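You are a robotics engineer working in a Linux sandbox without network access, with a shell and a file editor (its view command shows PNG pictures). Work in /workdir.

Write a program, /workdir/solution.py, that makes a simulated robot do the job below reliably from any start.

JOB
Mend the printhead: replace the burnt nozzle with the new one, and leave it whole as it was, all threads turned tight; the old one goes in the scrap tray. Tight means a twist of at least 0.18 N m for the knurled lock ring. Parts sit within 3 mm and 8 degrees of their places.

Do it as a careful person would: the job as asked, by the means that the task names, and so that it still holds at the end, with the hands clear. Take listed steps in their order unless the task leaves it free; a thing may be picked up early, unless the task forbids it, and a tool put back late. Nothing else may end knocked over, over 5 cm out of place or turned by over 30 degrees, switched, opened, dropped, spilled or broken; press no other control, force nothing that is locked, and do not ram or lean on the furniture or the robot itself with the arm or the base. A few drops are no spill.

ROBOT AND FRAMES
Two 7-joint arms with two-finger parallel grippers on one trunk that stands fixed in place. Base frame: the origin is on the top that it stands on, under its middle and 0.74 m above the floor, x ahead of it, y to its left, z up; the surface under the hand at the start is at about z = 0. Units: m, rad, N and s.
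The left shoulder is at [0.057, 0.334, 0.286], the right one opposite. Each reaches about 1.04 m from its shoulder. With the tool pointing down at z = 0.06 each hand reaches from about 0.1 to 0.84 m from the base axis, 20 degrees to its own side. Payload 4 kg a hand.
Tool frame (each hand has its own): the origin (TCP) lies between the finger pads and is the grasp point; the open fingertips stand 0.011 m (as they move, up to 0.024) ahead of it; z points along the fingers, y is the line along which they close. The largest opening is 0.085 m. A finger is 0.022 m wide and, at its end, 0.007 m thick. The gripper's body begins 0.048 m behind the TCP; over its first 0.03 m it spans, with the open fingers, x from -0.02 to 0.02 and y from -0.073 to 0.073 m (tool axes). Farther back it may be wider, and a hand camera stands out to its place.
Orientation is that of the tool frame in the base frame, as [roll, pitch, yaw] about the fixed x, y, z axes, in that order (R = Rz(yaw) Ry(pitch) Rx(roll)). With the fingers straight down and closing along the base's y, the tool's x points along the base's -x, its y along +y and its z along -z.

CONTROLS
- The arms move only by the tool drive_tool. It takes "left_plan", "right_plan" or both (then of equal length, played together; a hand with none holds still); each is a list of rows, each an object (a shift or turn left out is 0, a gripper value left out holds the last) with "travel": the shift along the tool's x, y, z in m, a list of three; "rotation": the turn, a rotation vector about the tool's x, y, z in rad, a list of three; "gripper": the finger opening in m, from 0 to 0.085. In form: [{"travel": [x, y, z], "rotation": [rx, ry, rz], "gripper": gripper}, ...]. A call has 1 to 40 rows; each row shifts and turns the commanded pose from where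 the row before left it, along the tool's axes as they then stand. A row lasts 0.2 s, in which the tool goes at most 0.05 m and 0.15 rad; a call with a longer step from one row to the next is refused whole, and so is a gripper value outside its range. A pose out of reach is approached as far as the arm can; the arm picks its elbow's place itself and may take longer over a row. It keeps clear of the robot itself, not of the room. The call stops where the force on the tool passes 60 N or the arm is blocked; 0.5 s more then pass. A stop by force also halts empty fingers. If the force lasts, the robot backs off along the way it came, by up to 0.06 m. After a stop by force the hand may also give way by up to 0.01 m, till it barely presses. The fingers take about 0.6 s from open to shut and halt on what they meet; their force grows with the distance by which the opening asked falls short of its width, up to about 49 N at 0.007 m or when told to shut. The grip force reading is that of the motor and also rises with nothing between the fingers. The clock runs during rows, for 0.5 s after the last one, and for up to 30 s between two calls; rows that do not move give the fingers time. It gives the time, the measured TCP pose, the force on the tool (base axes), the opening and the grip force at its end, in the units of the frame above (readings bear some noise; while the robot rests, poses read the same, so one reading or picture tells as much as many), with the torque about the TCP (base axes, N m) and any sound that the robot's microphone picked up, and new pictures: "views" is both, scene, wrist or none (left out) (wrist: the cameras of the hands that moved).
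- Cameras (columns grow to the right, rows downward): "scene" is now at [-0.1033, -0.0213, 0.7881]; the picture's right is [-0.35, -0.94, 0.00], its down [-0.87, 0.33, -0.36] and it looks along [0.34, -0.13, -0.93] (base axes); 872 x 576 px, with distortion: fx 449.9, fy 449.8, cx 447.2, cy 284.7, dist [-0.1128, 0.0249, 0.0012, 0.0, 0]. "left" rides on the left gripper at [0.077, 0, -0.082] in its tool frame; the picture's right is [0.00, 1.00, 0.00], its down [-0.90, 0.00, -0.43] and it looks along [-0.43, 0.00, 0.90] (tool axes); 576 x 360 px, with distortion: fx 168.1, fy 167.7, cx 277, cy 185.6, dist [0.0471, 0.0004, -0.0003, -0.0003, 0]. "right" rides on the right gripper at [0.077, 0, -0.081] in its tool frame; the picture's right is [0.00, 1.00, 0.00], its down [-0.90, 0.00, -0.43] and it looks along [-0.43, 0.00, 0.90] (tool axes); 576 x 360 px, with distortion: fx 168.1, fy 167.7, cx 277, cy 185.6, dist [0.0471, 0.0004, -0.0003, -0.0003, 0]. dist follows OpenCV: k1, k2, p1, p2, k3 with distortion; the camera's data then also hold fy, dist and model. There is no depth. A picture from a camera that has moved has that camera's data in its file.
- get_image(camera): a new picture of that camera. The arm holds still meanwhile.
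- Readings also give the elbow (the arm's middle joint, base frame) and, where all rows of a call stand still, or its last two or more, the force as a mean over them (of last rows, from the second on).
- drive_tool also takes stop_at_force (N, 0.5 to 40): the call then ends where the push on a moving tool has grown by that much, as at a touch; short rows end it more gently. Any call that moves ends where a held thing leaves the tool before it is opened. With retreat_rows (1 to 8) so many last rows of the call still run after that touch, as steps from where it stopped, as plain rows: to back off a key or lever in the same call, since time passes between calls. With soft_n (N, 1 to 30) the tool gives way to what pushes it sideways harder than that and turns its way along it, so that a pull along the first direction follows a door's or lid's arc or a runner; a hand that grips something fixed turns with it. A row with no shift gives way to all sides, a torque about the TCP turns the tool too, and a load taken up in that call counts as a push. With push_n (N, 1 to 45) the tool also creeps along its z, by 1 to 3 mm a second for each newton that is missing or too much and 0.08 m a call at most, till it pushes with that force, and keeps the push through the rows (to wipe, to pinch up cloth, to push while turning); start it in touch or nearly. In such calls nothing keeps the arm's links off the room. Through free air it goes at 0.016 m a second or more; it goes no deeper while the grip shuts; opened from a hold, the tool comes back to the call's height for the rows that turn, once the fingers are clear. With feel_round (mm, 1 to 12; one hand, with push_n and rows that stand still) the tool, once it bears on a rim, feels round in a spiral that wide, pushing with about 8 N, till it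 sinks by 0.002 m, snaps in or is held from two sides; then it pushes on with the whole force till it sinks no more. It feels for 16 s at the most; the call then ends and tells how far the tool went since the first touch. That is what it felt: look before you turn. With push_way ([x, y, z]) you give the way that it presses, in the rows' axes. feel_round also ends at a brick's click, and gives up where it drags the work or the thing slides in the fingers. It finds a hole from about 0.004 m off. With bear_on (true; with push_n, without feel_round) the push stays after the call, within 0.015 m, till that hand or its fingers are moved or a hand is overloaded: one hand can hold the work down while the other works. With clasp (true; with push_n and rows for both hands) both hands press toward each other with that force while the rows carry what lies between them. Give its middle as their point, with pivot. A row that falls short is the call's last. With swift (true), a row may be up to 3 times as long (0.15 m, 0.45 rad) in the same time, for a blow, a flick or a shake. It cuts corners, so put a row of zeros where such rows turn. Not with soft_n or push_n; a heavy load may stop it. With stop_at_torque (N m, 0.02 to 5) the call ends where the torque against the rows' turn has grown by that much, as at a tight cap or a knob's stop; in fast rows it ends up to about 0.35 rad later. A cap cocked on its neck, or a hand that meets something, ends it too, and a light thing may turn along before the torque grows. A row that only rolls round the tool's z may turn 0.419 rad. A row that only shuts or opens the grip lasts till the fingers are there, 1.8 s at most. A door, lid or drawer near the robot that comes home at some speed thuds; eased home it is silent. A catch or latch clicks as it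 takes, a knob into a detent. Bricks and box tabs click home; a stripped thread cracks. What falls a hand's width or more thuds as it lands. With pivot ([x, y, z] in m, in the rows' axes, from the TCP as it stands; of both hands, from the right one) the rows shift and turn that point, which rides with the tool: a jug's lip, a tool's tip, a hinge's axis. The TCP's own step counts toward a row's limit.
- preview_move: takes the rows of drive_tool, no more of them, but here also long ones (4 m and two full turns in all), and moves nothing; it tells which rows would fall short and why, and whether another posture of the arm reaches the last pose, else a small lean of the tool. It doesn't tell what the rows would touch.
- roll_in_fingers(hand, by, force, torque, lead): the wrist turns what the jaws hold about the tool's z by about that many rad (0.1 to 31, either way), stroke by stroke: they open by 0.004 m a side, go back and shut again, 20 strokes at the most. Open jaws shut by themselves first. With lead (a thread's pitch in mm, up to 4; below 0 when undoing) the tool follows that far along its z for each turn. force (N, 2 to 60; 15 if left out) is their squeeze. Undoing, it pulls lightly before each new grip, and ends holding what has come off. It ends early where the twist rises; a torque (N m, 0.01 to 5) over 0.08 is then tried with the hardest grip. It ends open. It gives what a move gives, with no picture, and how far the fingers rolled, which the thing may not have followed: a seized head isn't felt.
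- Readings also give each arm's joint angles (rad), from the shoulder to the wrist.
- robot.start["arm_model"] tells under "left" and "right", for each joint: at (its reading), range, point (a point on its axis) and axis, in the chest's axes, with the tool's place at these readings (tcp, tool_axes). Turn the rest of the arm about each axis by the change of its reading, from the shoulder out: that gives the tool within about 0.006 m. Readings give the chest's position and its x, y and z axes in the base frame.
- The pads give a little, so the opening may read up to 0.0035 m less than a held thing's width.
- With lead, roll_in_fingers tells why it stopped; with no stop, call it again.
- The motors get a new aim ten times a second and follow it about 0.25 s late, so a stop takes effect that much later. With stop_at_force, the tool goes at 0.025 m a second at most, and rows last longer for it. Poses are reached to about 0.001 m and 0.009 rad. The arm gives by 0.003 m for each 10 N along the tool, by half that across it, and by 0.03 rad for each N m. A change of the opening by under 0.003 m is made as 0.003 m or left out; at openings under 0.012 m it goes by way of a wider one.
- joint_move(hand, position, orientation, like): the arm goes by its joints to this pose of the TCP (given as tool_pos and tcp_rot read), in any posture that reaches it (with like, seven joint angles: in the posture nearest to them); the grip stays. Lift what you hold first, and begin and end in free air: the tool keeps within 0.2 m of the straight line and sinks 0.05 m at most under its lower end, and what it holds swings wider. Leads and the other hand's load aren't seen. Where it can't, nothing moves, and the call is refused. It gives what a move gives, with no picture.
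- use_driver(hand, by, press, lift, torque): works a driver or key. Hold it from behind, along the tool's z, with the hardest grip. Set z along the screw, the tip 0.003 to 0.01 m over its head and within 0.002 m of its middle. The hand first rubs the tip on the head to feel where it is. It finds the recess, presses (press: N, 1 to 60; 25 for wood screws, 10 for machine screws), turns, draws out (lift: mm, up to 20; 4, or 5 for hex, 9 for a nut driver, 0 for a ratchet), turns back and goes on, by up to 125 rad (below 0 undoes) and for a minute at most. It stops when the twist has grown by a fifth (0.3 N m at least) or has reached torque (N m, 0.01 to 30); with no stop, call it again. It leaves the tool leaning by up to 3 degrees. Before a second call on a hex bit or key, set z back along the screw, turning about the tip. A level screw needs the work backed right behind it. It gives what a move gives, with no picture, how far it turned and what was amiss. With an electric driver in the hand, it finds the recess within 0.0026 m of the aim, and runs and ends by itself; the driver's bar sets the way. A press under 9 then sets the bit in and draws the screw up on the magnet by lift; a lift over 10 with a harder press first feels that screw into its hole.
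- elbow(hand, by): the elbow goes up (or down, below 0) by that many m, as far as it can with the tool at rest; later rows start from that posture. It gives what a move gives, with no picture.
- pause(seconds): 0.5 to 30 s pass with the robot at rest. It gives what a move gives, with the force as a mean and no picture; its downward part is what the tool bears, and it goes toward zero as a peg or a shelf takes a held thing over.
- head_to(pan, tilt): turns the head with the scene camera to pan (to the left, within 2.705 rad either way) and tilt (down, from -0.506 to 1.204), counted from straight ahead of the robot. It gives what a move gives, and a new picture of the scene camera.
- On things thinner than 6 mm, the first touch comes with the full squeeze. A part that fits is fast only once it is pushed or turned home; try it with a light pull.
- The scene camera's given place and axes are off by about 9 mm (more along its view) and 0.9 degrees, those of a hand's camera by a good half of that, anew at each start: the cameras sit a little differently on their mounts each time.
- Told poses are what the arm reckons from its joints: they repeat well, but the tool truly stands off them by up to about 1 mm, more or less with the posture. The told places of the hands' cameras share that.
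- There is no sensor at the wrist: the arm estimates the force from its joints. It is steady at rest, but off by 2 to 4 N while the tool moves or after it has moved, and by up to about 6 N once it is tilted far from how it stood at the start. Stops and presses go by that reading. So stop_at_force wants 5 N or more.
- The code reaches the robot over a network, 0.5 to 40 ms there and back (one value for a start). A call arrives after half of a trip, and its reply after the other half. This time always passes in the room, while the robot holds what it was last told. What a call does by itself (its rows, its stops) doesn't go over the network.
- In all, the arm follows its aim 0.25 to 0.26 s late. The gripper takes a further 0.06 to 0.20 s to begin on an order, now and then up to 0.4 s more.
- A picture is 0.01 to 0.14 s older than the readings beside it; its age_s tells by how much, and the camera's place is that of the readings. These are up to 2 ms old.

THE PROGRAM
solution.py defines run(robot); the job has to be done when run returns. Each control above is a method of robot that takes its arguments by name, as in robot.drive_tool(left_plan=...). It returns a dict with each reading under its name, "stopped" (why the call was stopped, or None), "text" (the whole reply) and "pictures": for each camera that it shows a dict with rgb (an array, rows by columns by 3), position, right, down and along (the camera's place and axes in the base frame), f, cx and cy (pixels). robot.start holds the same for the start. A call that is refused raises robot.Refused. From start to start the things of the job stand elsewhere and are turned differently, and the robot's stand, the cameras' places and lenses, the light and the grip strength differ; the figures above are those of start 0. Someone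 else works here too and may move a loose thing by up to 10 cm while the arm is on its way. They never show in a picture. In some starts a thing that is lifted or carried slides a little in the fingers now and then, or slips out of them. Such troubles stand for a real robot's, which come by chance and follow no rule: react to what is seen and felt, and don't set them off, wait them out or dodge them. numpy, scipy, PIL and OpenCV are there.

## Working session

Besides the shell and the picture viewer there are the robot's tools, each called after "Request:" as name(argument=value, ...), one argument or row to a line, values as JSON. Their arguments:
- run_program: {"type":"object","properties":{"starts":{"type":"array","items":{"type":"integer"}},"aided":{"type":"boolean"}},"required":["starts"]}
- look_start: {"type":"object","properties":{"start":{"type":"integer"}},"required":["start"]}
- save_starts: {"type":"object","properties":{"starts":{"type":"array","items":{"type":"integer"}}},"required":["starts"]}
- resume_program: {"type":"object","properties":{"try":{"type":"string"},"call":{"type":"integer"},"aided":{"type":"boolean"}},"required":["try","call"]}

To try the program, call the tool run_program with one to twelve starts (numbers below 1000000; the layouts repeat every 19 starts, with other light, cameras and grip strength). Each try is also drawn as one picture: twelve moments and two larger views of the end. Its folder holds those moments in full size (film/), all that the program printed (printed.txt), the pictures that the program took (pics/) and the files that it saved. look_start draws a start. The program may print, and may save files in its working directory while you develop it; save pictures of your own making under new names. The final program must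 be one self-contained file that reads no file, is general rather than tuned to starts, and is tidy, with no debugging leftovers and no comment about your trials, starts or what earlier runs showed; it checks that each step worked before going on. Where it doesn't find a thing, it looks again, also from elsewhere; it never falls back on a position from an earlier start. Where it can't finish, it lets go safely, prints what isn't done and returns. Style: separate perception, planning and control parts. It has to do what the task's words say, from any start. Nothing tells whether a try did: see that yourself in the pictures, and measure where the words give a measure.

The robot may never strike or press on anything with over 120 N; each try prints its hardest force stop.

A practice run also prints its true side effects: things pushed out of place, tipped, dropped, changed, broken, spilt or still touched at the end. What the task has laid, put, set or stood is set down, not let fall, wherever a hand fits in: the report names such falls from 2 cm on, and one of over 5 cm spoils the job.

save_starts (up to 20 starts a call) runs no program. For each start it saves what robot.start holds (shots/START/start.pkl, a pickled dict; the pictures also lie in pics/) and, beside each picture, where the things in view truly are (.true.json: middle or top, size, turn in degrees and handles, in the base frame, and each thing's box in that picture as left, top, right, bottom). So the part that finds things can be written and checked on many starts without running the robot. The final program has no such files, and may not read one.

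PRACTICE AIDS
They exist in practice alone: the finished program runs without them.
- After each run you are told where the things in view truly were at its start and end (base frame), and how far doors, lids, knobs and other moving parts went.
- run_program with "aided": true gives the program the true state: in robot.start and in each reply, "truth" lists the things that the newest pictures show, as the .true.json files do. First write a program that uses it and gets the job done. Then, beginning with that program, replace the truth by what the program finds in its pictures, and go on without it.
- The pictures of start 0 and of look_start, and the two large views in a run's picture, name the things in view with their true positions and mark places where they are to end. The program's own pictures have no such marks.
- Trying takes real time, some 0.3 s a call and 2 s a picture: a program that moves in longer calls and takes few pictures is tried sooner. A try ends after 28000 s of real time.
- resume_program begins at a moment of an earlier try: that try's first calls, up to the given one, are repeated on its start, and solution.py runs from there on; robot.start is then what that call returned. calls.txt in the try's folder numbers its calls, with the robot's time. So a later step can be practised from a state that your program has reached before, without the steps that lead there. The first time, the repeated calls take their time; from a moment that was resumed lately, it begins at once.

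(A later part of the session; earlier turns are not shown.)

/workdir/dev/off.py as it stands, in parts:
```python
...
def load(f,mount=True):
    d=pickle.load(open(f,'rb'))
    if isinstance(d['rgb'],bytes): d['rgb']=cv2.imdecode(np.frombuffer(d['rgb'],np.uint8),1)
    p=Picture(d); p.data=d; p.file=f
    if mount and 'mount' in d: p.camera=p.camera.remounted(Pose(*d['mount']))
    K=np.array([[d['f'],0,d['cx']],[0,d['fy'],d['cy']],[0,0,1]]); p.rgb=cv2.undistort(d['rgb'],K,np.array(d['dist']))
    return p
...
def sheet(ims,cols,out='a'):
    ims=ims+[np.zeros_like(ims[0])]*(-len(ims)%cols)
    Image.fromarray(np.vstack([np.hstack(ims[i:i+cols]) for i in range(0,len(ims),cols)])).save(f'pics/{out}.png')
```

Request:
run_program(
  starts=[1,3,5,6,7,8],
  aided=true,
)

```text
start 1: the program ran to its end; ended at 551 s after 202 calls; force stops 0; side effects: none; picture: runs/019_start1/film.png
truly, at the start (base frame, m): new nozzle middle [0.18, 0.06, 0.023], turned 156.0 degrees; fan duct middle [0.34, 0.115, 0.087], turned -90.0 degrees; burnt nozzle middle [0.34, 0.115, 0.097], turned -90.0 degrees; scrap tray top [0.34, -0.125, 0.004], turned -90.0 degrees; nozzle holder middle [0.32, 0.305, 0.014], turned -90.0 degrees; scrap tray middle [0.34, -0.125, 0.013], turned -90.0 degrees; printhead leaflet middle [0.653, 0.112, 0.133], turned -88.0 degrees
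truly, at the end (base frame, m): new nozzle middle [0.34, 0.115, 0.097], turned 140.0 degrees; fan duct middle [0.34, 0.115, 0.087], turned -89.0 degrees; burnt nozzle middle [0.342, -0.126, 0.012], turned 79.0 degrees; scrap tray top [0.34, -0.125, 0.004], turned -90.0 degrees; nozzle holder middle [0.32, 0.305, 0.014], turned -90.0 degrees; scrap tray middle [0.34, -0.125, 0.013], turned -90.0 degrees
Done.

start 3: the program ran to its end; ended at 615 s after 223 calls; force stops 0; side effects: none; picture: runs/019_start3/film.png
truly, at the start (base frame, m): new nozzle middle [0.124, 0.27, 0.023], turned -169.0 degrees; fan duct middle [0.29, 0.115, 0.087], turned -90.0 degrees; burnt nozzle middle [0.29, 0.115, 0.097], turned -90.0 degrees; scrap tray top [0.29, -0.125, 0.004], turned -90.0 degrees; printhead leaflet middle [0.495, 0.192, 0.133], turned -96.0 degrees; scrap tray middle [0.29, -0.125, 0.013], turned -90.0 degrees; nozzle holder middle [0.27, 0.305, 0.014], turned -90.0 degrees
truly, at the end (base frame, m): new nozzle middle [0.29, 0.115, 0.097], turned -36.0 degrees; knurled lock ring middle [0.29, 0.115, 0.094], turned -147.0 degrees; fan duct middle [0.29, 0.115, 0.087], turned -89.0 degrees; burnt nozzle middle [0.283, -0.129, 0.012], turned -150.0 degrees; scrap tray top [0.29, -0.125, 0.004], turned -90.0 degrees; printhead leaflet middle [0.495, 0.192, 0.133], turned -96.0 degrees; nozzle holder middle [0.27, 0.305, 0.014], turned -90.0 degrees; scrap tray middle [0.29, -0.125, 0.013], turned -90.0 degrees
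Trouble: the right hand is at the end of its reach.
Done.

start 5: the program ran to its end; ended at 741 s after 265 calls; force stops 0; side effects: none; picture: runs/019_start5/film.png
truly, at the start (base frame, m): new nozzle middle [0.115, 0.053, 0.023], turned 105.0 degrees; fan duct middle [0.29, -0.085, 0.087], turned -90.0 degrees; burnt nozzle middle [0.29, -0.085, 0.097], turned -90.0 degrees; scrap tray top [0.29, -0.325, 0.004], turned -90.0 degrees; printhead leaflet middle [0.511, -0.163, 0.133], turned -87.0 degrees; scrap tray middle [0.29, -0.325, 0.013], turned -90.0 degrees; nozzle holder middle [0.27, 0.105, 0.014], turned -90.0 degrees
truly, at the end (base frame, m): new nozzle middle [0.29, -0.085, 0.097], turned 107.0 degrees; knurled lock ring middle [0.29, -0.085, 0.094], turned -168.0 degrees; fan duct middle [0.29, -0.085, 0.087], turned -150.0 degrees; burnt nozzle middle [0.282, -0.329, 0.012], turned -5.0 degrees; scrap tray top [0.29, -0.326, 0.004], turned -90.0 degrees; scrap tray middle [0.29, -0.326, 0.013], turned -90.0 degrees; printhead leaflet middle [0.511, -0.163, 0.133], turned -87.0 degrees; nozzle holder middle [0.27, 0.105, 0.014], turned -90.0 degrees
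Trouble: the left hand did not get there: stopped in row 14 (left hand): the held thing left the tool; the commanded pose is now the measured one.
Trouble: the left hand did not get there: stopped in row 20 (left hand): the held thing left the tool; the commanded pose is now the measured one.
Done.

start 6: the program ran to its end; ended at 546 s after 203 calls; force stops 0; side effects: none; picture: runs/019_start6/film.png
truly, at the start (base frame, m): new nozzle middle [0.249, 0.063, 0.023], turned -51.0 degrees; fan duct middle [0.29, -0.035, 0.087], turned -90.0 degrees; burnt nozzle middle [0.29, -0.035, 0.097], turned -90.0 degrees; scrap tray top [0.29, -0.275, 0.004], turned -90.0 degrees; printhead leaflet middle [0.52, -0.037, 0.133], turned -105.0 degrees; scrap tray middle [0.29, -0.275, 0.013], turned -90.0 degrees; nozzle holder middle [0.27, 0.155, 0.014], turned -90.0 degrees
truly, at the end (base frame, m): new nozzle middle [0.29, -0.035, 0.097], turned -51.0 degrees; knurled lock ring middle [0.29, -0.035, 0.094], turned -144.0 degrees; fan duct middle [0.29, -0.035, 0.087], turned -90.0 degrees; burnt nozzle middle [0.288, -0.273, 0.012], turned 57.0 degrees; scrap tray top [0.29, -0.275, 0.004], turned -90.0 degrees; scrap tray middle [0.29, -0.275, 0.013], turned -90.0 degrees; nozzle holder middle [0.27, 0.155, 0.014], turned -90.0 degrees
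Done.

start 7: the program ran to its end; ended at 565 s after 202 calls; force stops 0; side effects: none; picture: runs/019_start7/film.png
truly, at the start (base frame, m): new nozzle middle [0.205, 0.293, 0.023], turned -159.0 degrees; knurled lock ring middle [0.19, 0.015, 0.094], turned -90.0 degrees; fan duct middle [0.19, 0.015, 0.087], turned -90.0 degrees; burnt nozzle middle [0.19, 0.015, 0.097], turned -90.0 degrees; scrap tray top [0.19, -0.225, 0.004], turned -90.0 degrees; printhead leaflet middle [0.448, -0.069, 0.133], turned -90.0 degrees; nozzle holder middle [0.17, 0.205, 0.014], turned -90.0 degrees; scrap tray middle [0.19, -0.225, 0.013], turned -90.0 degrees
truly, at the end (base frame, m): new nozzle middle [0.19, 0.015, 0.097], turned -160.0 degrees; knurled lock ring middle [0.19, 0.015, 0.094], turned -133.0 degrees; fan duct middle [0.19, 0.015, 0.087], turned -90.0 degrees; burnt nozzle middle [0.195, -0.24, 0.012], turned -102.0 degrees; scrap tray top [0.19, -0.225, 0.004], turned -90.0 degrees; scrap tray middle [0.19, -0.225, 0.013], turned -90.0 degrees; printhead leaflet middle [0.448, -0.069, 0.133], turned -90.0 degrees; nozzle holder middle [0.17, 0.205, 0.014], turned -90.0 degrees
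Done.

start 8: the program ran to its end; ended at 627 s after 237 calls; force stops 0; side effects: none; picture: runs/019_start8/film.png
truly, at the start (base frame, m): new nozzle middle [0.124, -0.028, 0.023], turned -147.0 degrees; knurled lock ring middle [0.29, -0.035, 0.094], turned -90.0 degrees; fan duct middle [0.29, -0.035, 0.087], turned -90.0 degrees; burnt nozzle middle [0.29, -0.035, 0.097], turned -90.0 degrees; scrap tray top [0.29, -0.275, 0.004], turned -90.0 degrees; printhead leaflet middle [0.555, 0.033, 0.133], turned -87.0 degrees; scrap tray middle [0.29, -0.275, 0.013], turned -90.0 degrees; nozzle holder middle [0.27, 0.155, 0.014], turned -90.0 degrees
truly, at the end (base frame, m): new nozzle middle [0.29, -0.035, 0.097], turned 13.0 degrees; knurled lock ring middle [0.29, -0.035, 0.094], turned -103.0 degrees; fan duct middle [0.29, -0.035, 0.087], turned -90.0 degrees; burnt nozzle middle [0.264, -0.287, 0.012], turned 148.0 degrees; scrap tray top [0.29, -0.275, 0.004], turned -90.0 degrees; scrap tray middle [0.29, -0.275, 0.013], turned -90.0 degrees; nozzle holder middle [0.27, 0.155, 0.014], turned -90.0 degrees
Trouble: the left hand did not get there: stopped in row 13 (left hand): the held thing left the tool; the commanded pose is now the measured one.
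Done.
```

```bash
cd /workdir; P='^(TROUBLE|NOPATH|FELT|Traceback|.*Error|TIGHT|LOWERED (fan|new|lock))' dev/S 019; P='^(STEP|TROUBLE|LOCATED|GRASP|   marks)' dev/S 019 5 8
```

```text
== runs/019_start1
LOWERED fan duct [ 0.3  0.3 -0.1]
LOWERED lock ring [-0.3  0.2  0.2]
LOWERED new nozzle [-1.1 -0.5 -0.3]
LOWERED lock ring [-0.8  0.4  3.2]
TIGHT the twist at the wrist rose to the torque asked for 18.903
LOWERED fan duct [0.1 0.5 0.9]
== runs/019_start3
LOWERED fan duct [-0.3  0.3 -0.1]
LOWERED lock ring [0.  0.5 1. ]
TROUBLE the right hand is at the end of its reach
LOWERED new nozzle [-0.5  0.2 -0.2]
LOWERED lock ring [-0.7  0.3  2.7]
TIGHT the twist at the wrist rose to the torque asked for 18.500999999999998
LOWERED fan duct [-0.7  0.2  1.3]
== runs/019_start5
TROUBLE the left hand did not get there: stopped in row 14 (left hand): the held thing left the tool; the commanded pose is now the measured one
TROUBLE the left hand did not get there: stopped in row 20 (left hand): the held thing left the tool; the commanded pose is now the measured one
LOWERED new nozzle [-0.5  0.3 -0.5]
LOWERED lock ring [-0.  -1.1  2.6]
TIGHT the twist at the wrist rose to the torque asked for 18.903
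LOWERED fan duct [ 1.2  0.7 -0.3]
LOWERED fan duct [-0.5  0.3  1.1]
== runs/019_start6
LOWERED fan duct [0.2 0.6 0. ]
LOWERED lock ring [ 0.4 -0.3  0.3]
LOWERED new nozzle [ 0.7  0.3 -0.5]
LOWERED lock ring [0.6 0.5 2.8]
TIGHT the twist at the wrist rose to the torque asked for 18.919999999999998
LOWERED fan duct [0.6 0.  1.1]
== runs/019_start7
LOWERED fan duct [ 0.8 -0.3  0.1]
LOWERED lock ring [ 0.4 -0.8 -0. ]
LOWERED new nozzle [ 0.1 -0.2 -0.5]
LOWERED lock ring [0.2 0.3 3.2]
TIGHT the twist at the wrist rose to the torque asked for 18.919999999999998
LOWERED fan duct [0.3 0.7 1.2]
== runs/019_start8
LOWERED fan duct [ 0.3  0.7 -0. ]
LOWERED lock ring [ 0.5 -0.4  0.5]
TROUBLE the left hand did not get there: stopped in row 13 (left hand): the held thing left the tool; the commanded pose is now the measured one
LOWERED new nozzle [ 0.8  0.3 18.6]
FELT [ 1.4 -0.1  0.6]
LOWERED lock ring [ 0.2 -0.2  3.2]
TIGHT the twist at the wrist rose to the torque asked for 18.919999999999998
LOWERED fan duct [0.6 0.5 1. ]
== runs/019_start5
STEP find the printhead
STEP find the new nozzle
LOCATED new nozzle 0.1172 0.0523 0.0225 tilt 0.0 head 0 | true [0.115, 0.053, 0.023] 0 105.0 age 0 err [ 2.2 -0.7 -0.5]
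STEP take the fan duct off
GRASP fan duct [('left', 0.16), ('right', 0.39)] (array([ 0.,  0., 39.]), 0)
TROUBLE the left hand did not get there: stopped in row 14 (left hand): the held thing left the tool; the commanded pose is now the measured one
LOCATED fan duct 0.0885 0.1678 0.0230 tilt 90.0 head 30 | true [0.088, 0.169, 0.023] 90 -60.0 age 0 err [ 0.5 -1.2  0. ]
STEP unscrew the lock ring
TROUBLE the left hand did not get there: stopped in row 20 (left hand): the held thing left the tool; the commanded pose is now the measured one
LOCATED lock ring 0.1547 -0.2069 0.0065 tilt 0.0 head 0 | true [0.153, -0.206, 0.007] 0 -140.0 age 0 err [ 1.7 -0.9 -0.5]
STEP put the burnt nozzle in the scrap tray
GRASP burnt nozzle [('left', 0.21), ('right', 0.19)] (array([ 0.,  0., 48.]), 0)
LOCATED burnt nozzle 0.2839 -0.3282 0.0085 tilt 98.0 head 81 | true [0.282, -0.329, 0.012] 98 -5.0 age 0 err [ 1.9  0.8 -3.5]
STEP put the new nozzle in
LOCATED new nozzle 0.1168 0.0521 0.0225 tilt 0.0 head 0 | true [0.115, 0.053, 0.023] 0 105.0 age 0 err [ 1.8 -0.9 -0.5]
GRASP new nozzle [('left', 0.56), ('right', 0.21)] (array([ 0.,  0., 48.]), 0)
LOCATED new nozzle 0.1156 0.0526 0.0225 tilt 0.0 head 0 | true [0.115, 0.053, 0.023] 0 105.0 age 0 err [ 0.6 -0.4 -0.5]
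GRASP new nozzle [('left', 0.56), ('right', 0.21)] (array([ 0.,  0., 48.]), 0)
STEP screw the lock ring tight
LOCATED lock ring 0.1549 -0.2072 0.0065 tilt 0.0 head 0 | true [0.153, -0.206, 0.007] 0 -140.0 age 0 err [ 1.9 -1.2 -0.5]
GRASP lock ring [('left', 0.66), ('right', 1.22)] (array([ 0.,  0., 25.]), 0)
STEP press the fan duct home
LOCATED fan duct 0.0881 0.1686 0.0230 tilt 90.0 head 31 | true [0.088, 0.169, 0.023] 90 -60.0 age 0 err [ 0.1 -0.4  0. ]
GRASP fan duct [('left', inf), ('right', 1.01)] (array([-10.,   0.,  40.]), 45)
   marks True 90.5 11.9
LOCATED fan duct 0.3722 0.1145 0.0210 tilt 0.0 head 0 | true [0.372, 0.115, 0.021] 0 -47.0 age 0 err [ 0.2 -0.5  0. ]
GRASP fan duct [('left', 0.16), ('right', 0.17)] (array([ 0.,  0., 39.]), 0)
STEP take the hands clear
== runs/019_start8
STEP find the printhead
STEP find the new nozzle
LOCATED new nozzle 0.1243 -0.0274 0.0225 tilt 0.0 head 0 | true [0.124, -0.028, 0.023] 0 -147.0 age 0 err [ 0.3  0.6 -0.5]
STEP take the fan duct off
GRASP fan duct [('left', 0.16), ('right', 0.16)] (array([ 0.,  0., 39.]), 0)
STEP unscrew the lock ring
STEP put the burnt nozzle in the scrap tray
GRASP burnt nozzle [('left', 0.23), ('right', 0.2)] (array([ 0.,  0., 48.]), 0)
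LOCATED burnt nozzle 0.2598 -0.2856 0.0178 tilt 108.1 head 115 | true [0.264, -0.287, 0.012] 98 148.0 age 0 err [-4.2  1.4  5.8]
STEP put the new nozzle in
LOCATED new nozzle 0.1236 -0.0276 0.0225 tilt 0.0 head 0 | true [0.124, -0.028, 0.023] 0 -147.0 age 0 err [-0.4  0.4 -0.5]
GRASP new nozzle [('left', 0.23), ('right', 0.26)] (array([ 0.,  0., 48.]), 0)
TROUBLE the left hand did not get there: stopped in row 13 (left hand): the held thing left the tool; the commanded pose is now the measured one
LOCATED new nozzle 0.2345 -0.1572 0.0085 tilt 98.0 head 60 | true [0.235, -0.159, 0.008] 98 144.0 age 0 err [-0.5  1.8  0.5]
GRASP new nozzle [('left', 2.12), ('right', 2.26)] (array([-22.,   0.,  36.]), 90)
STEP screw the lock ring tight
LOCATED lock ring 0.3677 0.1064 0.0065 tilt 0.0 head 0 | true [0.368, 0.106, 0.007] 0 -117.0 age 0 err [-0.3  0.4 -0.5]
GRASP lock ring [('left', 0.65), ('right', 0.61)] (array([ 0.,  0., 25.]), 0)
STEP press the fan duct home
   marks True -15.2 -0.1
LOCATED fan duct 0.3892 -0.1534 0.0210 tilt 0.0 head 0 | true [0.39, -0.154, 0.021] 0 -105.0 age 0 err [-0.8  0.6  0. ]
GRASP fan duct [('left', 0.09), ('right', 0.08)] (array([ 0.,  0., 39.]), 0)
STEP take the hands clear
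```

```bash
cd /workdir && grep -B14 -A3 "^TROUBLE" runs/019_start3/log.txt | sed -E "s/ r \[[^]]*\]//" | cut -c1-330; W=260 dev/L 019 6 "LOWERED fan duct \[-" 16 | tail -14
```

```text
  #104 313.1 elbow r n0 {'by': 0.3} p 0.1481 0.2726 0.0838 F [1.1, 0.7, -0.2] w 0.06 g 0.1 q7 -0.724  ['right hand out of reach, approached as far as the arm can: row 1']
  #105 picture right look_round
  #106 320.9 drive r n35  p 0.1330 0.2572 0.0869 F [0.0, 0.9, -0.6] w 0.06 g 0.0 q7 1.665  
  #107 322.3 elbow r n0 {'by': 0.3} p 0.1330 0.2567 0.0869 F [-0.5, 1.0, -1.5] w 0.06 g 0.1 q7 1.885  ['right hand out of reach, approached as far as the arm can: row 1']
  #108 picture right look_round
   pose new nozzle free [0.1242 0.2702 0.0307] 1.9 0.852 rest [0.1242 0.2701 0.0315] 0.843
LOCATED new nozzle 0.1242 0.2701 0.0225 tilt 0.0 head 0 | true [0.124, 0.27, 0.023] 0 -169.0 age 0 err [ 0.2  0.1 -0.5]
GRASP new nozzle [('left', 1.02), ('right', 0.64)] (array([-2.,  1., 51.]), 15)
  #109 326.1 drive r n1  p 0.1330 0.2568 0.0868 F [-0.4, 1.0, -1.4] w 0.032 g 0.0 q7 1.885  
  #110 334.9 drive r n40  p 0.1318 0.2664 0.1425 F [-1.1, 1.1, -1.5] w 0.032 g 0.1 q7 -1.459  
  #111 336.0 drive r n3  p 0.1321 0.2670 0.0892 F [-0.3, 1.5, -1.9] w 0.032 g 0.1 q7 -1.403  
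  #112 337.1 elbow r n0 {'by': 0.3} p 0.1317 0.2669 0.0895 F [-0.8, 0.9, -2.1] w 0.032 g 0.1 q7 -1.445  ['right hand out of reach, approached as far as the arm can: row 1']
  #113 338.0 drive r n2  p 0.1305 0.2659 0.0850 F [0.7, 0.1, -1.4] w 0.032 g 0.1 q7 -1.442  
  #114 340.1 drive r n9 {'stop_at_force': 9} p 0.1242 0.2694 0.0579 F [-0.4, 0.9, 0.5] w 0.032 g 0.0 q7 -1.429  ["right hand out of reach, approached as far as the arm can: row 8 (row 8: the arm would meet the robot's body; short by 0.004 m and 0.0 rad)"]
TROUBLE the right hand is at the end of its reach
  #115 341.3 drive r n3  p 0.1333 0.2648 0.0957 F [0.2, 1.1, -0.8] w 0.032 g 0.1 q7 -1.45  
  #116 343.9 drive r n10  p 0.1440 0.2657 0.0845 F [2.7, 1.5, -1.2] w 0.032 g 0.0 q7 -2.452  
  #117 345.4 elbow r n0 {'by': 0.3} p 0.1443 0.2655 0.0855 F [0.1, 1.5, -0.7] w 0.032 g 0.0 q7 -2.599  ['right hand out of reach, approached as far as the arm can: row 1']
```

Request:
run_program(
  starts=[9,10,11,12,14,15,16,17,18,37],
  aided=true,
)

```text
start 9: the program ran to its end; ended at 549 s after 200 calls; force stops 0; side effects: none; picture: runs/020_start9/film.png
truly, at the start (base frame, m): new nozzle middle [0.165, 0.196, 0.023], turned 133.0 degrees; fan duct middle [0.34, 0.115, 0.087], turned -90.0 degrees; burnt nozzle middle [0.34, 0.115, 0.097], turned -90.0 degrees; scrap tray top [0.34, -0.125, 0.004], turned -90.0 degrees; nozzle holder middle [0.32, 0.305, 0.014], turned -90.0 degrees; printhead leaflet middle [0.538, 0.143, 0.133], turned -96.0 degrees; scrap tray middle [0.34, -0.125, 0.013], turned -90.0 degrees
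truly, at the end (base frame, m): new nozzle middle [0.34, 0.115, 0.097], turned 118.0 degrees; knurled lock ring middle [0.34, 0.115, 0.094], turned -136.0 degrees; fan duct middle [0.34, 0.115, 0.087], turned -89.0 degrees; burnt nozzle middle [0.344, -0.131, 0.012], turned 79.0 degrees; scrap tray top [0.34, -0.125, 0.004], turned -90.0 degrees; nozzle holder middle [0.32, 0.305, 0.014], turned -90.0 degrees; printhead leaflet middle [0.538, 0.143, 0.133], turned -96.0 degrees; scrap tray middle [0.34, -0.125, 0.013], turned -90.0 degrees
Done.

start 10: the program ran to its end; ended at 589 s after 212 calls; force stops 0; side effects: none; picture: runs/020_start10/film.png
truly, at the start (base frame, m): new nozzle middle [0.275, -0.133, 0.023], turned 106.0 degrees; knurled lock ring middle [0.34, -0.035, 0.094], turned -90.0 degrees; fan duct middle [0.34, -0.035, 0.087], turned -90.0 degrees; burnt nozzle middle [0.34, -0.035, 0.097], turned -90.0 degrees; scrap tray top [0.34, -0.275, 0.004], turned -90.0 degrees; printhead leaflet middle [0.575, 0.076, 0.133], turned -89.0 degrees; scrap tray middle [0.34, -0.275, 0.013], turned -90.0 degrees; nozzle holder middle [0.32, 0.155, 0.014], turned -90.0 degrees
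truly, at the end (base frame, m): new nozzle middle [0.34, -0.035, 0.097], turned 106.0 degrees; knurled lock ring middle [0.34, -0.035, 0.094], turned -117.0 degrees; fan duct middle [0.34, -0.035, 0.087], turned -90.0 degrees; burnt nozzle middle [0.344, -0.266, 0.012], turned -10.0 degrees; scrap tray top [0.34, -0.275, 0.004], turned -90.0 degrees; scrap tray middle [0.34, -0.275, 0.013], turned -90.0 degrees; nozzle holder middle [0.32, 0.155, 0.014], turned -90.0 degrees; printhead leaflet middle [0.575, 0.076, 0.133], turned -89.0 degrees
Done.

start 11: the program ran to its end; ended at 583 s after 209 calls; force stops 0; side effects: none; picture: runs/020_start11/film.png
truly, at the start (base frame, m): new nozzle middle [0.075, 0.063, 0.023], turned -150.0 degrees; fan duct middle [0.19, -0.085, 0.087], turned -90.0 degrees; burnt nozzle middle [0.19, -0.085, 0.097], turned -90.0 degrees; scrap tray top [0.19, -0.325, 0.004], turned -90.0 degrees; printhead leaflet middle [0.482, -0.082, 0.133], turned -92.0 degrees; scrap tray middle [0.19, -0.325, 0.013], turned -90.0 degrees
truly, at the end (base frame, m): new nozzle middle [0.19, -0.085, 0.097], turned -151.0 degrees; knurled lock ring middle [0.19, -0.085, 0.094], turned -119.0 degrees; fan duct middle [0.19, -0.085, 0.087], turned -90.0 degrees; burnt nozzle middle [0.193, -0.321, 0.012], turned -62.0 degrees; scrap tray top [0.19, -0.326, 0.004], turned -90.0 degrees; scrap tray middle [0.19, -0.326, 0.013], turned -90.0 degrees; printhead leaflet middle [0.482, -0.082, 0.133], turned -92.0 degrees
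Done.

start 12: the program ran to its end; ended at 585 s after 217 calls; force stops 0; side effects: none; picture: runs/020_start12/film.png
truly, at the start (base frame, m): new nozzle middle [0.284, 0.236, 0.023], turned 79.0 degrees; fan duct middle [0.34, 0.115, 0.087], turned -90.0 degrees; burnt nozzle middle [0.34, 0.115, 0.097], turned -90.0 degrees; scrap tray top [0.34, -0.125, 0.004], turned -90.0 degrees; printhead leaflet middle [0.565, 0.113, 0.133], turned -89.0 degrees; nozzle holder middle [0.32, 0.305, 0.014], turned -90.0 degrees; scrap tray middle [0.34, -0.125, 0.013], turned -90.0 degrees
truly, at the end (base frame, m): new nozzle middle [0.34, 0.115, 0.097], turned 65.0 degrees; fan duct middle [0.34, 0.115, 0.087], turned -90.0 degrees; burnt nozzle middle [0.347, -0.125, 0.012], turned 80.0 degrees; scrap tray top [0.34, -0.125, 0.004], turned -90.0 degrees; nozzle holder middle [0.32, 0.305, 0.014], turned -90.0 degrees; printhead leaflet middle [0.565, 0.113, 0.133], turned -89.0 degrees; scrap tray middle [0.34, -0.125, 0.013], turned -90.0 degrees
Done.

start 14: the program ran to its end; ended at 573 s after 203 calls; force stops 0; side effects: none; picture: runs/020_start14/film.png
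truly, at the start (base frame, m): new nozzle middle [0.212, 0.037, 0.023], turned -73.0 degrees; fan duct middle [0.34, 0.015, 0.087], turned -90.0 degrees; burnt nozzle middle [0.34, 0.015, 0.097], turned -90.0 degrees; scrap tray top [0.34, -0.225, 0.004], turned -90.0 degrees; printhead leaflet middle [0.592, -0.051, 0.133], turned -100.0 degrees; scrap tray middle [0.34, -0.225, 0.013], turned -90.0 degrees; nozzle holder middle [0.32, 0.205, 0.014], turned -90.0 degrees
truly, at the end (base frame, m): new nozzle middle [0.34, 0.015, 0.097], turned -102.0 degrees; knurled lock ring middle [0.34, 0.015, 0.094], turned -147.0 degrees; fan duct middle [0.34, 0.015, 0.087], turned -90.0 degrees; burnt nozzle middle [0.332, -0.232, 0.012], turned -178.0 degrees; scrap tray top [0.34, -0.225, 0.004], turned -90.0 degrees; scrap tray middle [0.34, -0.225, 0.013], turned -90.0 degrees; nozzle holder middle [0.32, 0.205, 0.014], turned -90.0 degrees
Done.

start 15: the program ran to its end; ended at 616 s after 233 calls; force stops 0; side effects: none; picture: runs/020_start15/film.png
truly, at the start (base frame, m): new nozzle middle [0.339, -0.014, 0.023], turned 85.0 degrees; knurled lock ring middle [0.24, -0.085, 0.094], turned -90.0 degrees; fan duct middle [0.24, -0.085, 0.087], turned -90.0 degrees; burnt nozzle middle [0.24, -0.085, 0.097], turned -90.0 degrees; scrap tray top [0.24, -0.325, 0.004], turned -90.0 degrees; printhead leaflet middle [0.5, -0.206, 0.133], turned -95.0 degrees; scrap tray middle [0.24, -0.325, 0.013], turned -90.0 degrees; nozzle holder middle [0.22, 0.105, 0.014], turned -90.0 degrees
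truly, at the end (base frame, m): new nozzle middle [0.24, -0.085, 0.097], turned 68.0 degrees; knurled lock ring middle [0.24, -0.085, 0.094], turned -107.0 degrees; fan duct middle [0.24, -0.085, 0.087], turned -89.0 degrees; burnt nozzle middle [0.239, -0.325, 0.012], turned 33.0 degrees; scrap tray top [0.24, -0.325, 0.004], turned -90.0 degrees; printhead leaflet middle [0.5, -0.206, 0.133], turned -95.0 degrees; scrap tray middle [0.24, -0.325, 0.013], turned -90.0 degrees
Done.

start 16: the program ran to its end; ended at 665 s after 251 calls; force stops 0; side effects: none; picture: runs/020_start16/film.png
truly, at the start (base frame, m): new nozzle middle [0.214, 0.116, 0.031], turned 39.0 degrees; fan duct middle [0.34, -0.035, 0.087], turned -90.0 degrees; burnt nozzle middle [0.34, -0.035, 0.097], turned -90.0 degrees; scrap tray top [0.34, -0.275, 0.004], turned -90.0 degrees; nozzle holder middle [0.225, 0.082, 0.014], turned -65.0 degrees; printhead leaflet middle [0.583, -0.037, 0.133], turned -107.0 degrees; scrap tray middle [0.34, -0.275, 0.013], turned -90.0 degrees
truly, at the end (base frame, m): new nozzle middle [0.34, -0.035, 0.097], turned 5.0 degrees; knurled lock ring middle [0.34, -0.035, 0.094], turned -75.0 degrees; fan duct middle [0.34, -0.035, 0.087], turned -90.0 degrees; burnt nozzle middle [0.348, -0.275, 0.012], turned -152.0 degrees; scrap tray top [0.34, -0.275, 0.004], turned -90.0 degrees; scrap tray middle [0.34, -0.275, 0.013], turned -90.0 degrees; nozzle holder middle [0.225, 0.082, 0.014], turned -65.0 degrees
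Trouble: the lock ring doesn't go down to its seat.
Done.

start 17: the program ran to its end; ended at 623 s after 224 calls; force stops 0; side effects: none; picture: runs/020_start17/film.png
truly, at the start (base frame, m): new nozzle middle [0.063, 0.104, 0.023], turned 150.0 degrees; knurled lock ring middle [0.29, 0.115, 0.094], turned -90.0 degrees; fan duct middle [0.29, 0.115, 0.087], turned -90.0 degrees; burnt nozzle middle [0.29, 0.115, 0.097], turned -90.0 degrees; scrap tray top [0.29, -0.125, 0.004], turned -90.0 degrees; printhead leaflet middle [0.53, 0.07, 0.133], turned -70.0 degrees; scrap tray middle [0.29, -0.125, 0.013], turned -90.0 degrees; nozzle holder middle [0.27, 0.305, 0.014], turned -90.0 degrees
truly, at the end (base frame, m): new nozzle middle [0.29, 0.115, 0.097], turned 120.0 degrees; knurled lock ring middle [0.29, 0.115, 0.094], turned -147.0 degrees; fan duct middle [0.29, 0.115, 0.087], turned -90.0 degrees; burnt nozzle middle [0.289, -0.125, 0.012], turned 78.0 degrees; scrap tray top [0.29, -0.125, 0.004], turned -90.0 degrees; nozzle holder middle [0.27, 0.305, 0.014], turned -90.0 degrees; scrap tray middle [0.29, -0.125, 0.013], turned -90.0 degrees; printhead leaflet middle [0.53, 0.07, 0.133], turned -70.0 degrees
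Done.

start 18: the program ran to its end; ended at 875 s after 276 calls; force stops 0; side effects: none; picture: runs/020_start18/film.png
truly, at the start (base frame, m): new nozzle middle [0.158, 0.343, 0.023], turned 46.0 degrees; knurled lock ring middle [0.29, 0.065, 0.094], turned -90.0 degrees; fan duct middle [0.29, 0.065, 0.087], turned -90.0 degrees; burnt nozzle middle [0.29, 0.065, 0.097], turned -90.0 degrees; scrap tray top [0.29, -0.175, 0.004], turned -90.0 degrees; printhead leaflet middle [0.486, 0.157, 0.133], turned -99.0 degrees; scrap tray middle [0.29, -0.175, 0.013], turned -90.0 degrees; nozzle holder middle [0.27, 0.255, 0.014], turned -90.0 degrees
truly, at the end (base frame, m): new nozzle middle [0.158, 0.343, 0.023], turned 46.0 degrees; fan duct middle [0.29, 0.065, 0.087], turned -90.0 degrees; burnt nozzle middle [0.29, 0.065, 0.097], turned -90.0 degrees; scrap tray top [0.29, -0.175, 0.004], turned -90.0 degrees; printhead leaflet middle [0.486, 0.157, 0.133], turned -99.0 degrees; nozzle holder middle [0.27, 0.255, 0.014], turned -90.0 degrees; scrap tray middle [0.29, -0.175, 0.013], turned -90.0 degrees
Trouble: the printhead was not found.
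Trouble: the printhead was not found.
Trouble: the printhead was not found.
Trouble: the printhead was not found.
Trouble: the printhead was not found.
Trouble: the printhead was not found.
Trouble: the printhead was not found.
Trouble: the printhead was not found.
Not done: find the printhead; find the new nozzle; take the fan duct off; unscrew the lock ring; put the burnt nozzle in the scrap tray; put the new nozzle in; screw the lock ring tight; press the fan duct home; take the hands clear.

start 37: the program ran to its end; ended at 1432 s after 517 calls; force stops 0; side effects: none; picture: runs/020_start37/film.png
truly, at the start (base frame, m): new nozzle middle [0.158, 0.343, 0.023], turned 46.0 degrees; knurled lock ring middle [0.29, 0.065, 0.094], turned -90.0 degrees; fan duct middle [0.29, 0.065, 0.087], turned -90.0 degrees; burnt nozzle middle [0.29, 0.065, 0.097], turned -90.0 degrees; scrap tray top [0.29, -0.175, 0.004], turned -90.0 degrees; printhead leaflet middle [0.486, 0.157, 0.133], turned -99.0 degrees; nozzle holder middle [0.27, 0.255, 0.014], turned -90.0 degrees; scrap tray middle [0.29, -0.175, 0.013], turned -90.0 degrees
truly, at the end (base frame, m): new nozzle middle [0.158, 0.343, 0.023], turned 46.0 degrees; fan duct middle [0.15, 0.065, 0.021], turned -75.0 degrees; burnt nozzle middle [0.296, -0.178, 0.012], turned -117.0 degrees; scrap tray top [0.29, -0.175, 0.004], turned -90.0 degrees; nozzle holder middle [0.27, 0.255, 0.014], turned -90.0 degrees; printhead leaflet middle [0.486, 0.157, 0.133], turned -99.0 degrees
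Trouble: the new nozzle was not found.
Trouble: the new nozzle was not found.
Trouble: the new nozzle was not found.
Trouble: the new nozzle was not found.
Trouble: the new nozzle was not found.
Trouble: the new nozzle was not found.
Trouble: the right hand did not get there: out of reach.
Trouble: there is no clear way for the right hand.
Trouble: there is no clear way for the right hand.
Trouble: there is no clear way for the right hand.
Trouble: there is no clear way for the right hand.
Trouble: there is no clear way for the right hand.
Trouble: there is no clear way for the right hand.
Trouble: there is no clear way for the right hand.
Trouble: there is no clear way for the right hand.
Not done: put the new nozzle in; screw the lock ring tight; press the fan duct home; take the hands clear.
```

```bash
cd /workdir; P='^(STEP|TROUBLE|NOPATH|LOCATED|GRASP|   pose|   check)' W=170 dev/S 020 37 | uniq -c | head -70; P='^(TROUBLE|NOPATH|FELT|LOWERED|   check|LOCATED lock)' dev/S 020 16
```

```text
      1 == runs/020_start37
      1 STEP find the printhead
      1 STEP find the new nozzle
      1 NOPATH right ([0.38, -0.39, 0.326], [-0.19, 0.05, -0.0, 1.75, -0.0, 1.34, 0.0]) ([0.17, 0.338, 0.085], [1.26, 1.21, -0.0, 0.55, -0.33, 1.5, -0.04])
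      1 NOPATH right ([0.38, -0.39, 0.326], [-0.19, 0.05, -0.0, 1.75, -0.0, 1.34, 0.0]) ([0.173, 0.334, 0.084], [1.25, 1.2, -0.0, 0.59, -0.33, 1.48, -1.2])
      1 TROUBLE the new nozzle was not found
      1 NOPATH right ([0.38, -0.39, 0.326], [-0.19, 0.05, -0.0, 1.75, -0.0, 1.34, 0.0]) ([0.17, 0.338, 0.085], [1.26, 1.21, -0.0, 0.55, -0.33, 1.5, -0.04])
      1 NOPATH right ([0.38, -0.39, 0.326], [-0.19, 0.05, -0.0, 1.75, -0.0, 1.34, 0.0]) ([0.173, 0.334, 0.084], [1.25, 1.19, -0.0, 0.59, -0.33, 1.48, -1.2])
      1 TROUBLE the new nozzle was not found
      1 NOPATH right ([0.38, -0.39, 0.326], [-0.19, 0.05, -0.0, 1.75, -0.0, 1.34, 0.0]) ([0.17, 0.338, 0.085], [1.26, 1.21, -0.0, 0.55, -0.33, 1.5, -0.04])
      1 NOPATH right ([0.38, -0.39, 0.326], [-0.19, 0.05, -0.0, 1.75, -0.0, 1.34, 0.0]) ([0.173, 0.333, 0.084], [1.25, 1.19, -0.0, 0.59, -0.33, 1.48, -1.2])
      1 TROUBLE the new nozzle was not found
      1 NOPATH right ([0.38, -0.39, 0.326], [-0.19, 0.05, -0.0, 1.75, -0.0, 1.34, 0.0]) ([0.17, 0.338, 0.085], [1.26, 1.21, -0.0, 0.55, -0.33, 1.5, -0.04])
      1 NOPATH right ([0.38, -0.39, 0.326], [-0.19, 0.05, -0.0, 1.75, -0.0, 1.34, 0.0]) ([0.173, 0.334, 0.084], [1.25, 1.2, -0.0, 0.58, -0.33, 1.48, -1.2])
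      1 TROUBLE the new nozzle was not found
      1 NOPATH right ([0.38, -0.39, 0.326], [-0.19, 0.05, -0.0, 1.75, -0.0, 1.34, 0.0]) ([0.17, 0.338, 0.085], [1.26, 1.21, -0.0, 0.55, -0.33, 1.5, -0.04])
      1 NOPATH right ([0.38, -0.39, 0.326], [-0.19, 0.05, -0.0, 1.75, -0.0, 1.34, 0.0]) ([0.173, 0.333, 0.084], [1.25, 1.19, -0.0, 0.59, -0.33, 1.48, -1.2])
      1 TROUBLE the new nozzle was not found
      1 NOPATH right ([0.38, -0.39, 0.326], [-0.19, 0.05, -0.0, 1.75, -0.0, 1.34, 0.0]) ([0.17, 0.338, 0.085], [1.26, 1.21, -0.0, 0.55, -0.33, 1.5, -0.04])
      1 NOPATH right ([0.38, -0.39, 0.326], [-0.19, 0.05, -0.0, 1.75, -0.0, 1.34, 0.0]) ([0.173, 0.334, 0.084], [1.25, 1.19, -0.0, 0.59, -0.33, 1.48, -1.2])
      1 TROUBLE the new nozzle was not found
      1 NOPATH right ([0.38, -0.39, 0.326], [-0.19, 0.05, -0.0, 1.75, -0.0, 1.34, 0.0]) ([0.17, 0.338, 0.085], [1.26, 1.21, -0.0, 0.55, -0.33, 1.5, -0.04])
      1 NOPATH right ([0.38, -0.39, 0.326], [-0.19, 0.05, -0.0, 1.75, -0.0, 1.34, 0.0]) ([0.173, 0.333, 0.084], [1.25, 1.19, -0.0, 0.59, -0.33, 1.48, -1.2])
      1 TROUBLE the right hand did not get there: out of reach
      1 NOPATH right ([0.171, 0.337, 0.084], [1.26, 1.21, -0.0, 0.56, -0.33, 1.49, -0.42]) ([0.165, 0.33, 0.087], [1.26, 1.17, -0.0, 0.64, -0.34, 1.45, 2.72])
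      1    pose new nozzle free [0.1572 0.3433 0.0307] 2.0 0.888 rest [0.1576 0.3432 0.0315] 0.881
      1 LOCATED new nozzle 0.1576 0.3432 0.0225 tilt 0.0 head 0 | true [0.158, 0.343, 0.023] 0 46.0 age 0 err [-0.4  0.2 -0.5]
      1 STEP take the fan duct off
      1 GRASP fan duct [('left', 0.39), ('right', 0.15)] (array([ 0.,  0., 39.]), 0)
      1 STEP unscrew the lock ring
      1 STEP put the burnt nozzle in the scrap tray
      1 GRASP burnt nozzle [('left', 0.21), ('right', 0.2)] (array([ 0.,  0., 48.]), 0)
      1    pose burnt nozzle free [ 0.3051 -0.1841  0.0103] 98.3 0.865 rest [ 0.3046 -0.1838  0.0072] 0.835
      1 LOCATED burnt nozzle 0.2973 -0.1787 0.0085 tilt 98.0 head -35 | true [0.296, -0.178, 0.012] 98 -117.0 age 0 err [ 1.3 -0.7 -3.5]
      1 STEP put the new nozzle in
      1 NOPATH right ([0.174, 0.34, 0.087], [1.25, 1.22, -0.0, 0.52, -0.33, 1.52, 2.71]) ([0.176, 0.348, 0.086], [1.25, 1.26, -0.0, 0.42, -0.33, 1.57, 0.73])
      1 NOPATH right ([0.174, 0.34, 0.087], [1.25, 1.22, -0.0, 0.52, -0.33, 1.52, 2.71]) ([0.176, 0.329, 0.084], [1.25, 0.95, -0.0, 1.14, -0.39, 0.93, -1.04])
      1 NOPATH right ([0.174, 0.34, 0.087], [1.25, 1.22, -0.0, 0.52, -0.33, 1.52, 2.71]) ([0.38, -0.39, 0.326], [-0.19, 0.05, -0.0, 1.75, -0.0, 1.34, 0.0])
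      1 TROUBLE there is no clear way for the right hand
      1 NOPATH right ([0.174, 0.34, 0.087], [1.25, 1.22, -0.0, 0.52, -0.33, 1.52, 2.71]) ([0.176, 0.348, 0.086], [1.25, 1.26, -0.0, 0.42, -0.33, 1.57, 0.73])
      1 NOPATH right ([0.174, 0.34, 0.087], [1.25, 1.22, -0.0, 0.52, -0.33, 1.52, 2.71]) ([0.176, 0.329, 0.084], [1.25, 0.95, -0.0, 1.14, -0.39, 0.93, -1.04])
      1 NOPATH right ([0.174, 0.34, 0.087], [1.25, 1.22, -0.0, 0.52, -0.33, 1.52, 2.71]) ([0.38, -0.39, 0.326], [-0.19, 0.05, -0.0, 1.75, -0.0, 1.34, 0.0])
      1 TROUBLE there is no clear way for the right hand
      1 NOPATH right ([0.174, 0.34, 0.087], [1.25, 1.22, -0.0, 0.52, -0.33, 1.52, 2.71]) ([0.176, 0.348, 0.086], [1.25, 1.26, -0.0, 0.42, -0.33, 1.57, 0.73])
      1 NOPATH right ([0.174, 0.34, 0.087], [1.25, 1.22, -0.0, 0.52, -0.33, 1.52, 2.71]) ([0.176, 0.329, 0.084], [1.25, 0.95, -0.0, 1.14, -0.39, 0.93, -1.04])
      1 NOPATH right ([0.174, 0.34, 0.087], [1.25, 1.22, -0.0, 0.52, -0.33, 1.52, 2.71]) ([0.38, -0.39, 0.326], [-0.19, 0.05, -0.0, 1.75, -0.0, 1.34, 0.0])
      1 TROUBLE there is no clear way for the right hand
      1 NOPATH right ([0.174, 0.34, 0.087], [1.25, 1.22, -0.0, 0.52, -0.33, 1.52, 2.71]) ([0.176, 0.348, 0.086], [1.25, 1.26, -0.0, 0.42, -0.33, 1.57, 0.73])
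      1 NOPATH right ([0.174, 0.34, 0.087], [1.25, 1.22, -0.0, 0.52, -0.33, 1.52, 2.71]) ([0.176, 0.329, 0.084], [1.25, 0.95, -0.0, 1.14, -0.39, 0.93, -1.04])
      1 NOPATH right ([0.174, 0.34, 0.087], [1.25, 1.22, -0.0, 0.52, -0.33, 1.52, 2.71]) ([0.38, -0.39, 0.326], [-0.19, 0.05, -0.0, 1.75, -0.0, 1.34, 0.0])
      1 TROUBLE there is no clear way for the right hand
      1 NOPATH right ([0.174, 0.34, 0.087], [1.25, 1.22, -0.0, 0.52, -0.33, 1.52, 2.71]) ([0.176, 0.348, 0.086], [1.25, 1.26, -0.0, 0.42, -0.33, 1.57, 0.73])
      1 NOPATH right ([0.174, 0.34, 0.087], [1.25, 1.22, -0.0, 0.52, -0.33, 1.52, 2.71]) ([0.176, 0.329, 0.084], [1.25, 0.95, -0.0, 1.14, -0.39, 0.93, -1.04])
      1 NOPATH right ([0.174, 0.34, 0.087], [1.25, 1.22, -0.0, 0.52, -0.33, 1.52, 2.71]) ([0.38, -0.39, 0.326], [-0.19, 0.05, -0.0, 1.75, -0.0, 1.34, 0.0])
      1 TROUBLE there is no clear way for the right hand
      1 NOPATH right ([0.174, 0.34, 0.087], [1.25, 1.22, -0.0, 0.52, -0.33, 1.52, 2.71]) ([0.176, 0.348, 0.086], [1.25, 1.26, -0.0, 0.42, -0.33, 1.57, 0.73])
      1 NOPATH right ([0.174, 0.34, 0.087], [1.25, 1.22, -0.0, 0.52, -0.33, 1.52, 2.71]) ([0.176, 0.329, 0.084], [1.25, 0.95, -0.0, 1.14, -0.39, 0.93, -1.04])
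      1 NOPATH right ([0.174, 0.34, 0.087], [1.25, 1.22, -0.0, 0.52, -0.33, 1.52, 2.71]) ([0.38, -0.39, 0.326], [-0.19, 0.05, -0.0, 1.75, -0.0, 1.34, 0.0])
      1 TROUBLE there is no clear way for the right hand
      1 NOPATH right ([0.174, 0.34, 0.087], [1.25, 1.22, -0.0, 0.52, -0.33, 1.52, 2.71]) ([0.176, 0.348, 0.086], [1.25, 1.26, -0.0, 0.42, -0.33, 1.57, 0.73])
      1 NOPATH right ([0.174, 0.34, 0.087], [1.25, 1.22, -0.0, 0.52, -0.33, 1.52, 2.71]) ([0.176, 0.329, 0.084], [1.25, 0.95, -0.0, 1.14, -0.39, 0.93, -1.04])
      1 NOPATH right ([0.174, 0.34, 0.087], [1.25, 1.22, -0.0, 0.52, -0.33, 1.52, 2.71]) ([0.38, -0.39, 0.326], [-0.19, 0.05, -0.0, 1.75, -0.0, 1.34, 0.0])
      1 TROUBLE there is no clear way for the right hand
      1 NOPATH right ([0.174, 0.34, 0.087], [1.25, 1.22, -0.0, 0.52, -0.33, 1.52, 2.71]) ([0.176, 0.348, 0.086], [1.25, 1.26, -0.0, 0.42, -0.33, 1.57, 0.73])
      1 NOPATH right ([0.174, 0.34, 0.087], [1.25, 1.22, -0.0, 0.52, -0.33, 1.52, 2.71]) ([0.176, 0.329, 0.084], [1.25, 0.95, -0.0, 1.14, -0.39, 0.93, -1.04])
      1 NOPATH right ([0.174, 0.34, 0.087], [1.25, 1.22, -0.0, 0.52, -0.33, 1.52, 2.71]) ([0.38, -0.39, 0.326], [-0.19, 0.05, -0.0, 1.75, -0.0, 1.34, 0.0])
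      1 TROUBLE there is no clear way for the right hand
      1 NOPATH right ([0.188, 0.34, 0.124], [1.24, 1.22, -0.0, 0.4, -0.33, 1.64, 2.69]) ([0.38, -0.39, 0.326], [-0.19, 0.05, -0.0, 1.75, -0.0, 1.34, 0.0])
== runs/020_start16
LOWERED fan duct [ 0.7 -0.3 -0.2]
LOWERED lock ring [-0.7 -0.2 -0. ]
LOWERED burnt nozzle [ 0.9 -1.9 -0.5]
   check new nozzle 0.91 [ 0.3 -0.4  0. ]
LOWERED new nozzle [ 0.6 -0.7 -1.8]
   check new nozzle 0.8 [ 2.2  0.3 -0. ]
LOCATED lock ring 0.4365 0.0859 0.0065 tilt 0.0 head 0 | true [0.436, 0.085, 0.007] 0 -117.0 age 0 err [ 0.5  0.9 -0.5]
   check lock ring 0.96 [-0.1 -0.8 -0. ]
LOWERED lock ring [ 0.8  0.1 11.7]
FELT [ 0.8  0.2 11.2]
TROUBLE the lock ring doesn't go down to its seat
LOWERED lock ring [ 0.3 -0.3 10.1]
LOCATED lock ring 0.3402 0.1066 0.0065 tilt 0.0 head 0 | true [0.34, 0.105, 0.007] 0 -105.0 age 0 err [ 0.2  1.6 -0.5]
   check lock ring 0.96 [-0.1  0.  -0. ]
LOWERED lock ring [ 1.  -0.3  2.4]
   check lock ring 0.84 [-1.7  0.  -0. ]
   check lock ring 0.83 [ 0.5 -0.1 -0. ]
   check fan duct 0.92 [ 0.5 -0.2 -0. ]
LOWERED fan duct [1.3 0.3 1.1]
   check fan duct 0.92 [ 0.5 -0.  -0. ]
   check fan duct 0.9 [ 1.7 -0.5 -0. ]
```

```bash
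cd /workdir && cat > /tmp/d.py <<'E'
exec(open('/workdir/dev/off.py').read())
fs=sorted(glob.glob('runs/020_start18/*.pkl'))
for f in fs[:16:2]+fs[-2:]:
    p=load(f); a=p.data['rgb'].astype(float); print(f[-22:],p.data['cam'],a.mean((0,1)).round(2),a.std().round(2),a.max(), cv2.GaussianBlur(a,(0,0),8).std().round(3))
ims=[]
for f in fs[:6]:
    a=load(f).data['rgb'].astype(np.float32); b=cv2.GaussianBlur(a,(0,0),4); b=(b-np.percentile(b,1))/(np.percentile(b,99.7)-np.percentile(b,1))
    ims.append(cv2.resize((b.clip(0,1)*255).astype(np.uint8),(436,288)))
sheet(ims,3)
E
python3 /tmp/d.py
```

```text
rt18/005_overviews.pkl scene [0.23 0.23 0.23] 0.45 3.0 0.027
rt18/007_overviews.pkl scene [0.23 0.23 0.23] 0.45 3.0 0.028
rt18/011_overviews.pkl left [0.73 0.7  0.64] 3.0 209.0 1.253
rt18/016_overviews.pkl left [0.61 0.61 0.61] 0.94 8.0 0.06
rt18/021_overviews.pkl left [0.61 0.61 0.61] 0.94 7.0 0.063
rt18/026_overviews.pkl right [0.89 0.89 0.89] 1.33 11.0 0.092
rt18/031_overviews.pkl right [0.89 0.88 0.89] 1.33 11.0 0.086
rt18/036_overviews.pkl right [0.88 0.88 0.88] 1.33 10.0 0.088
rt18/274_overviews.pkl right [0.89 0.89 0.89] 1.33 10.0 0.09
20_start18/276_run.pkl scene [0.27 0.26 0.24] 1.82 251.0 0.658
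```

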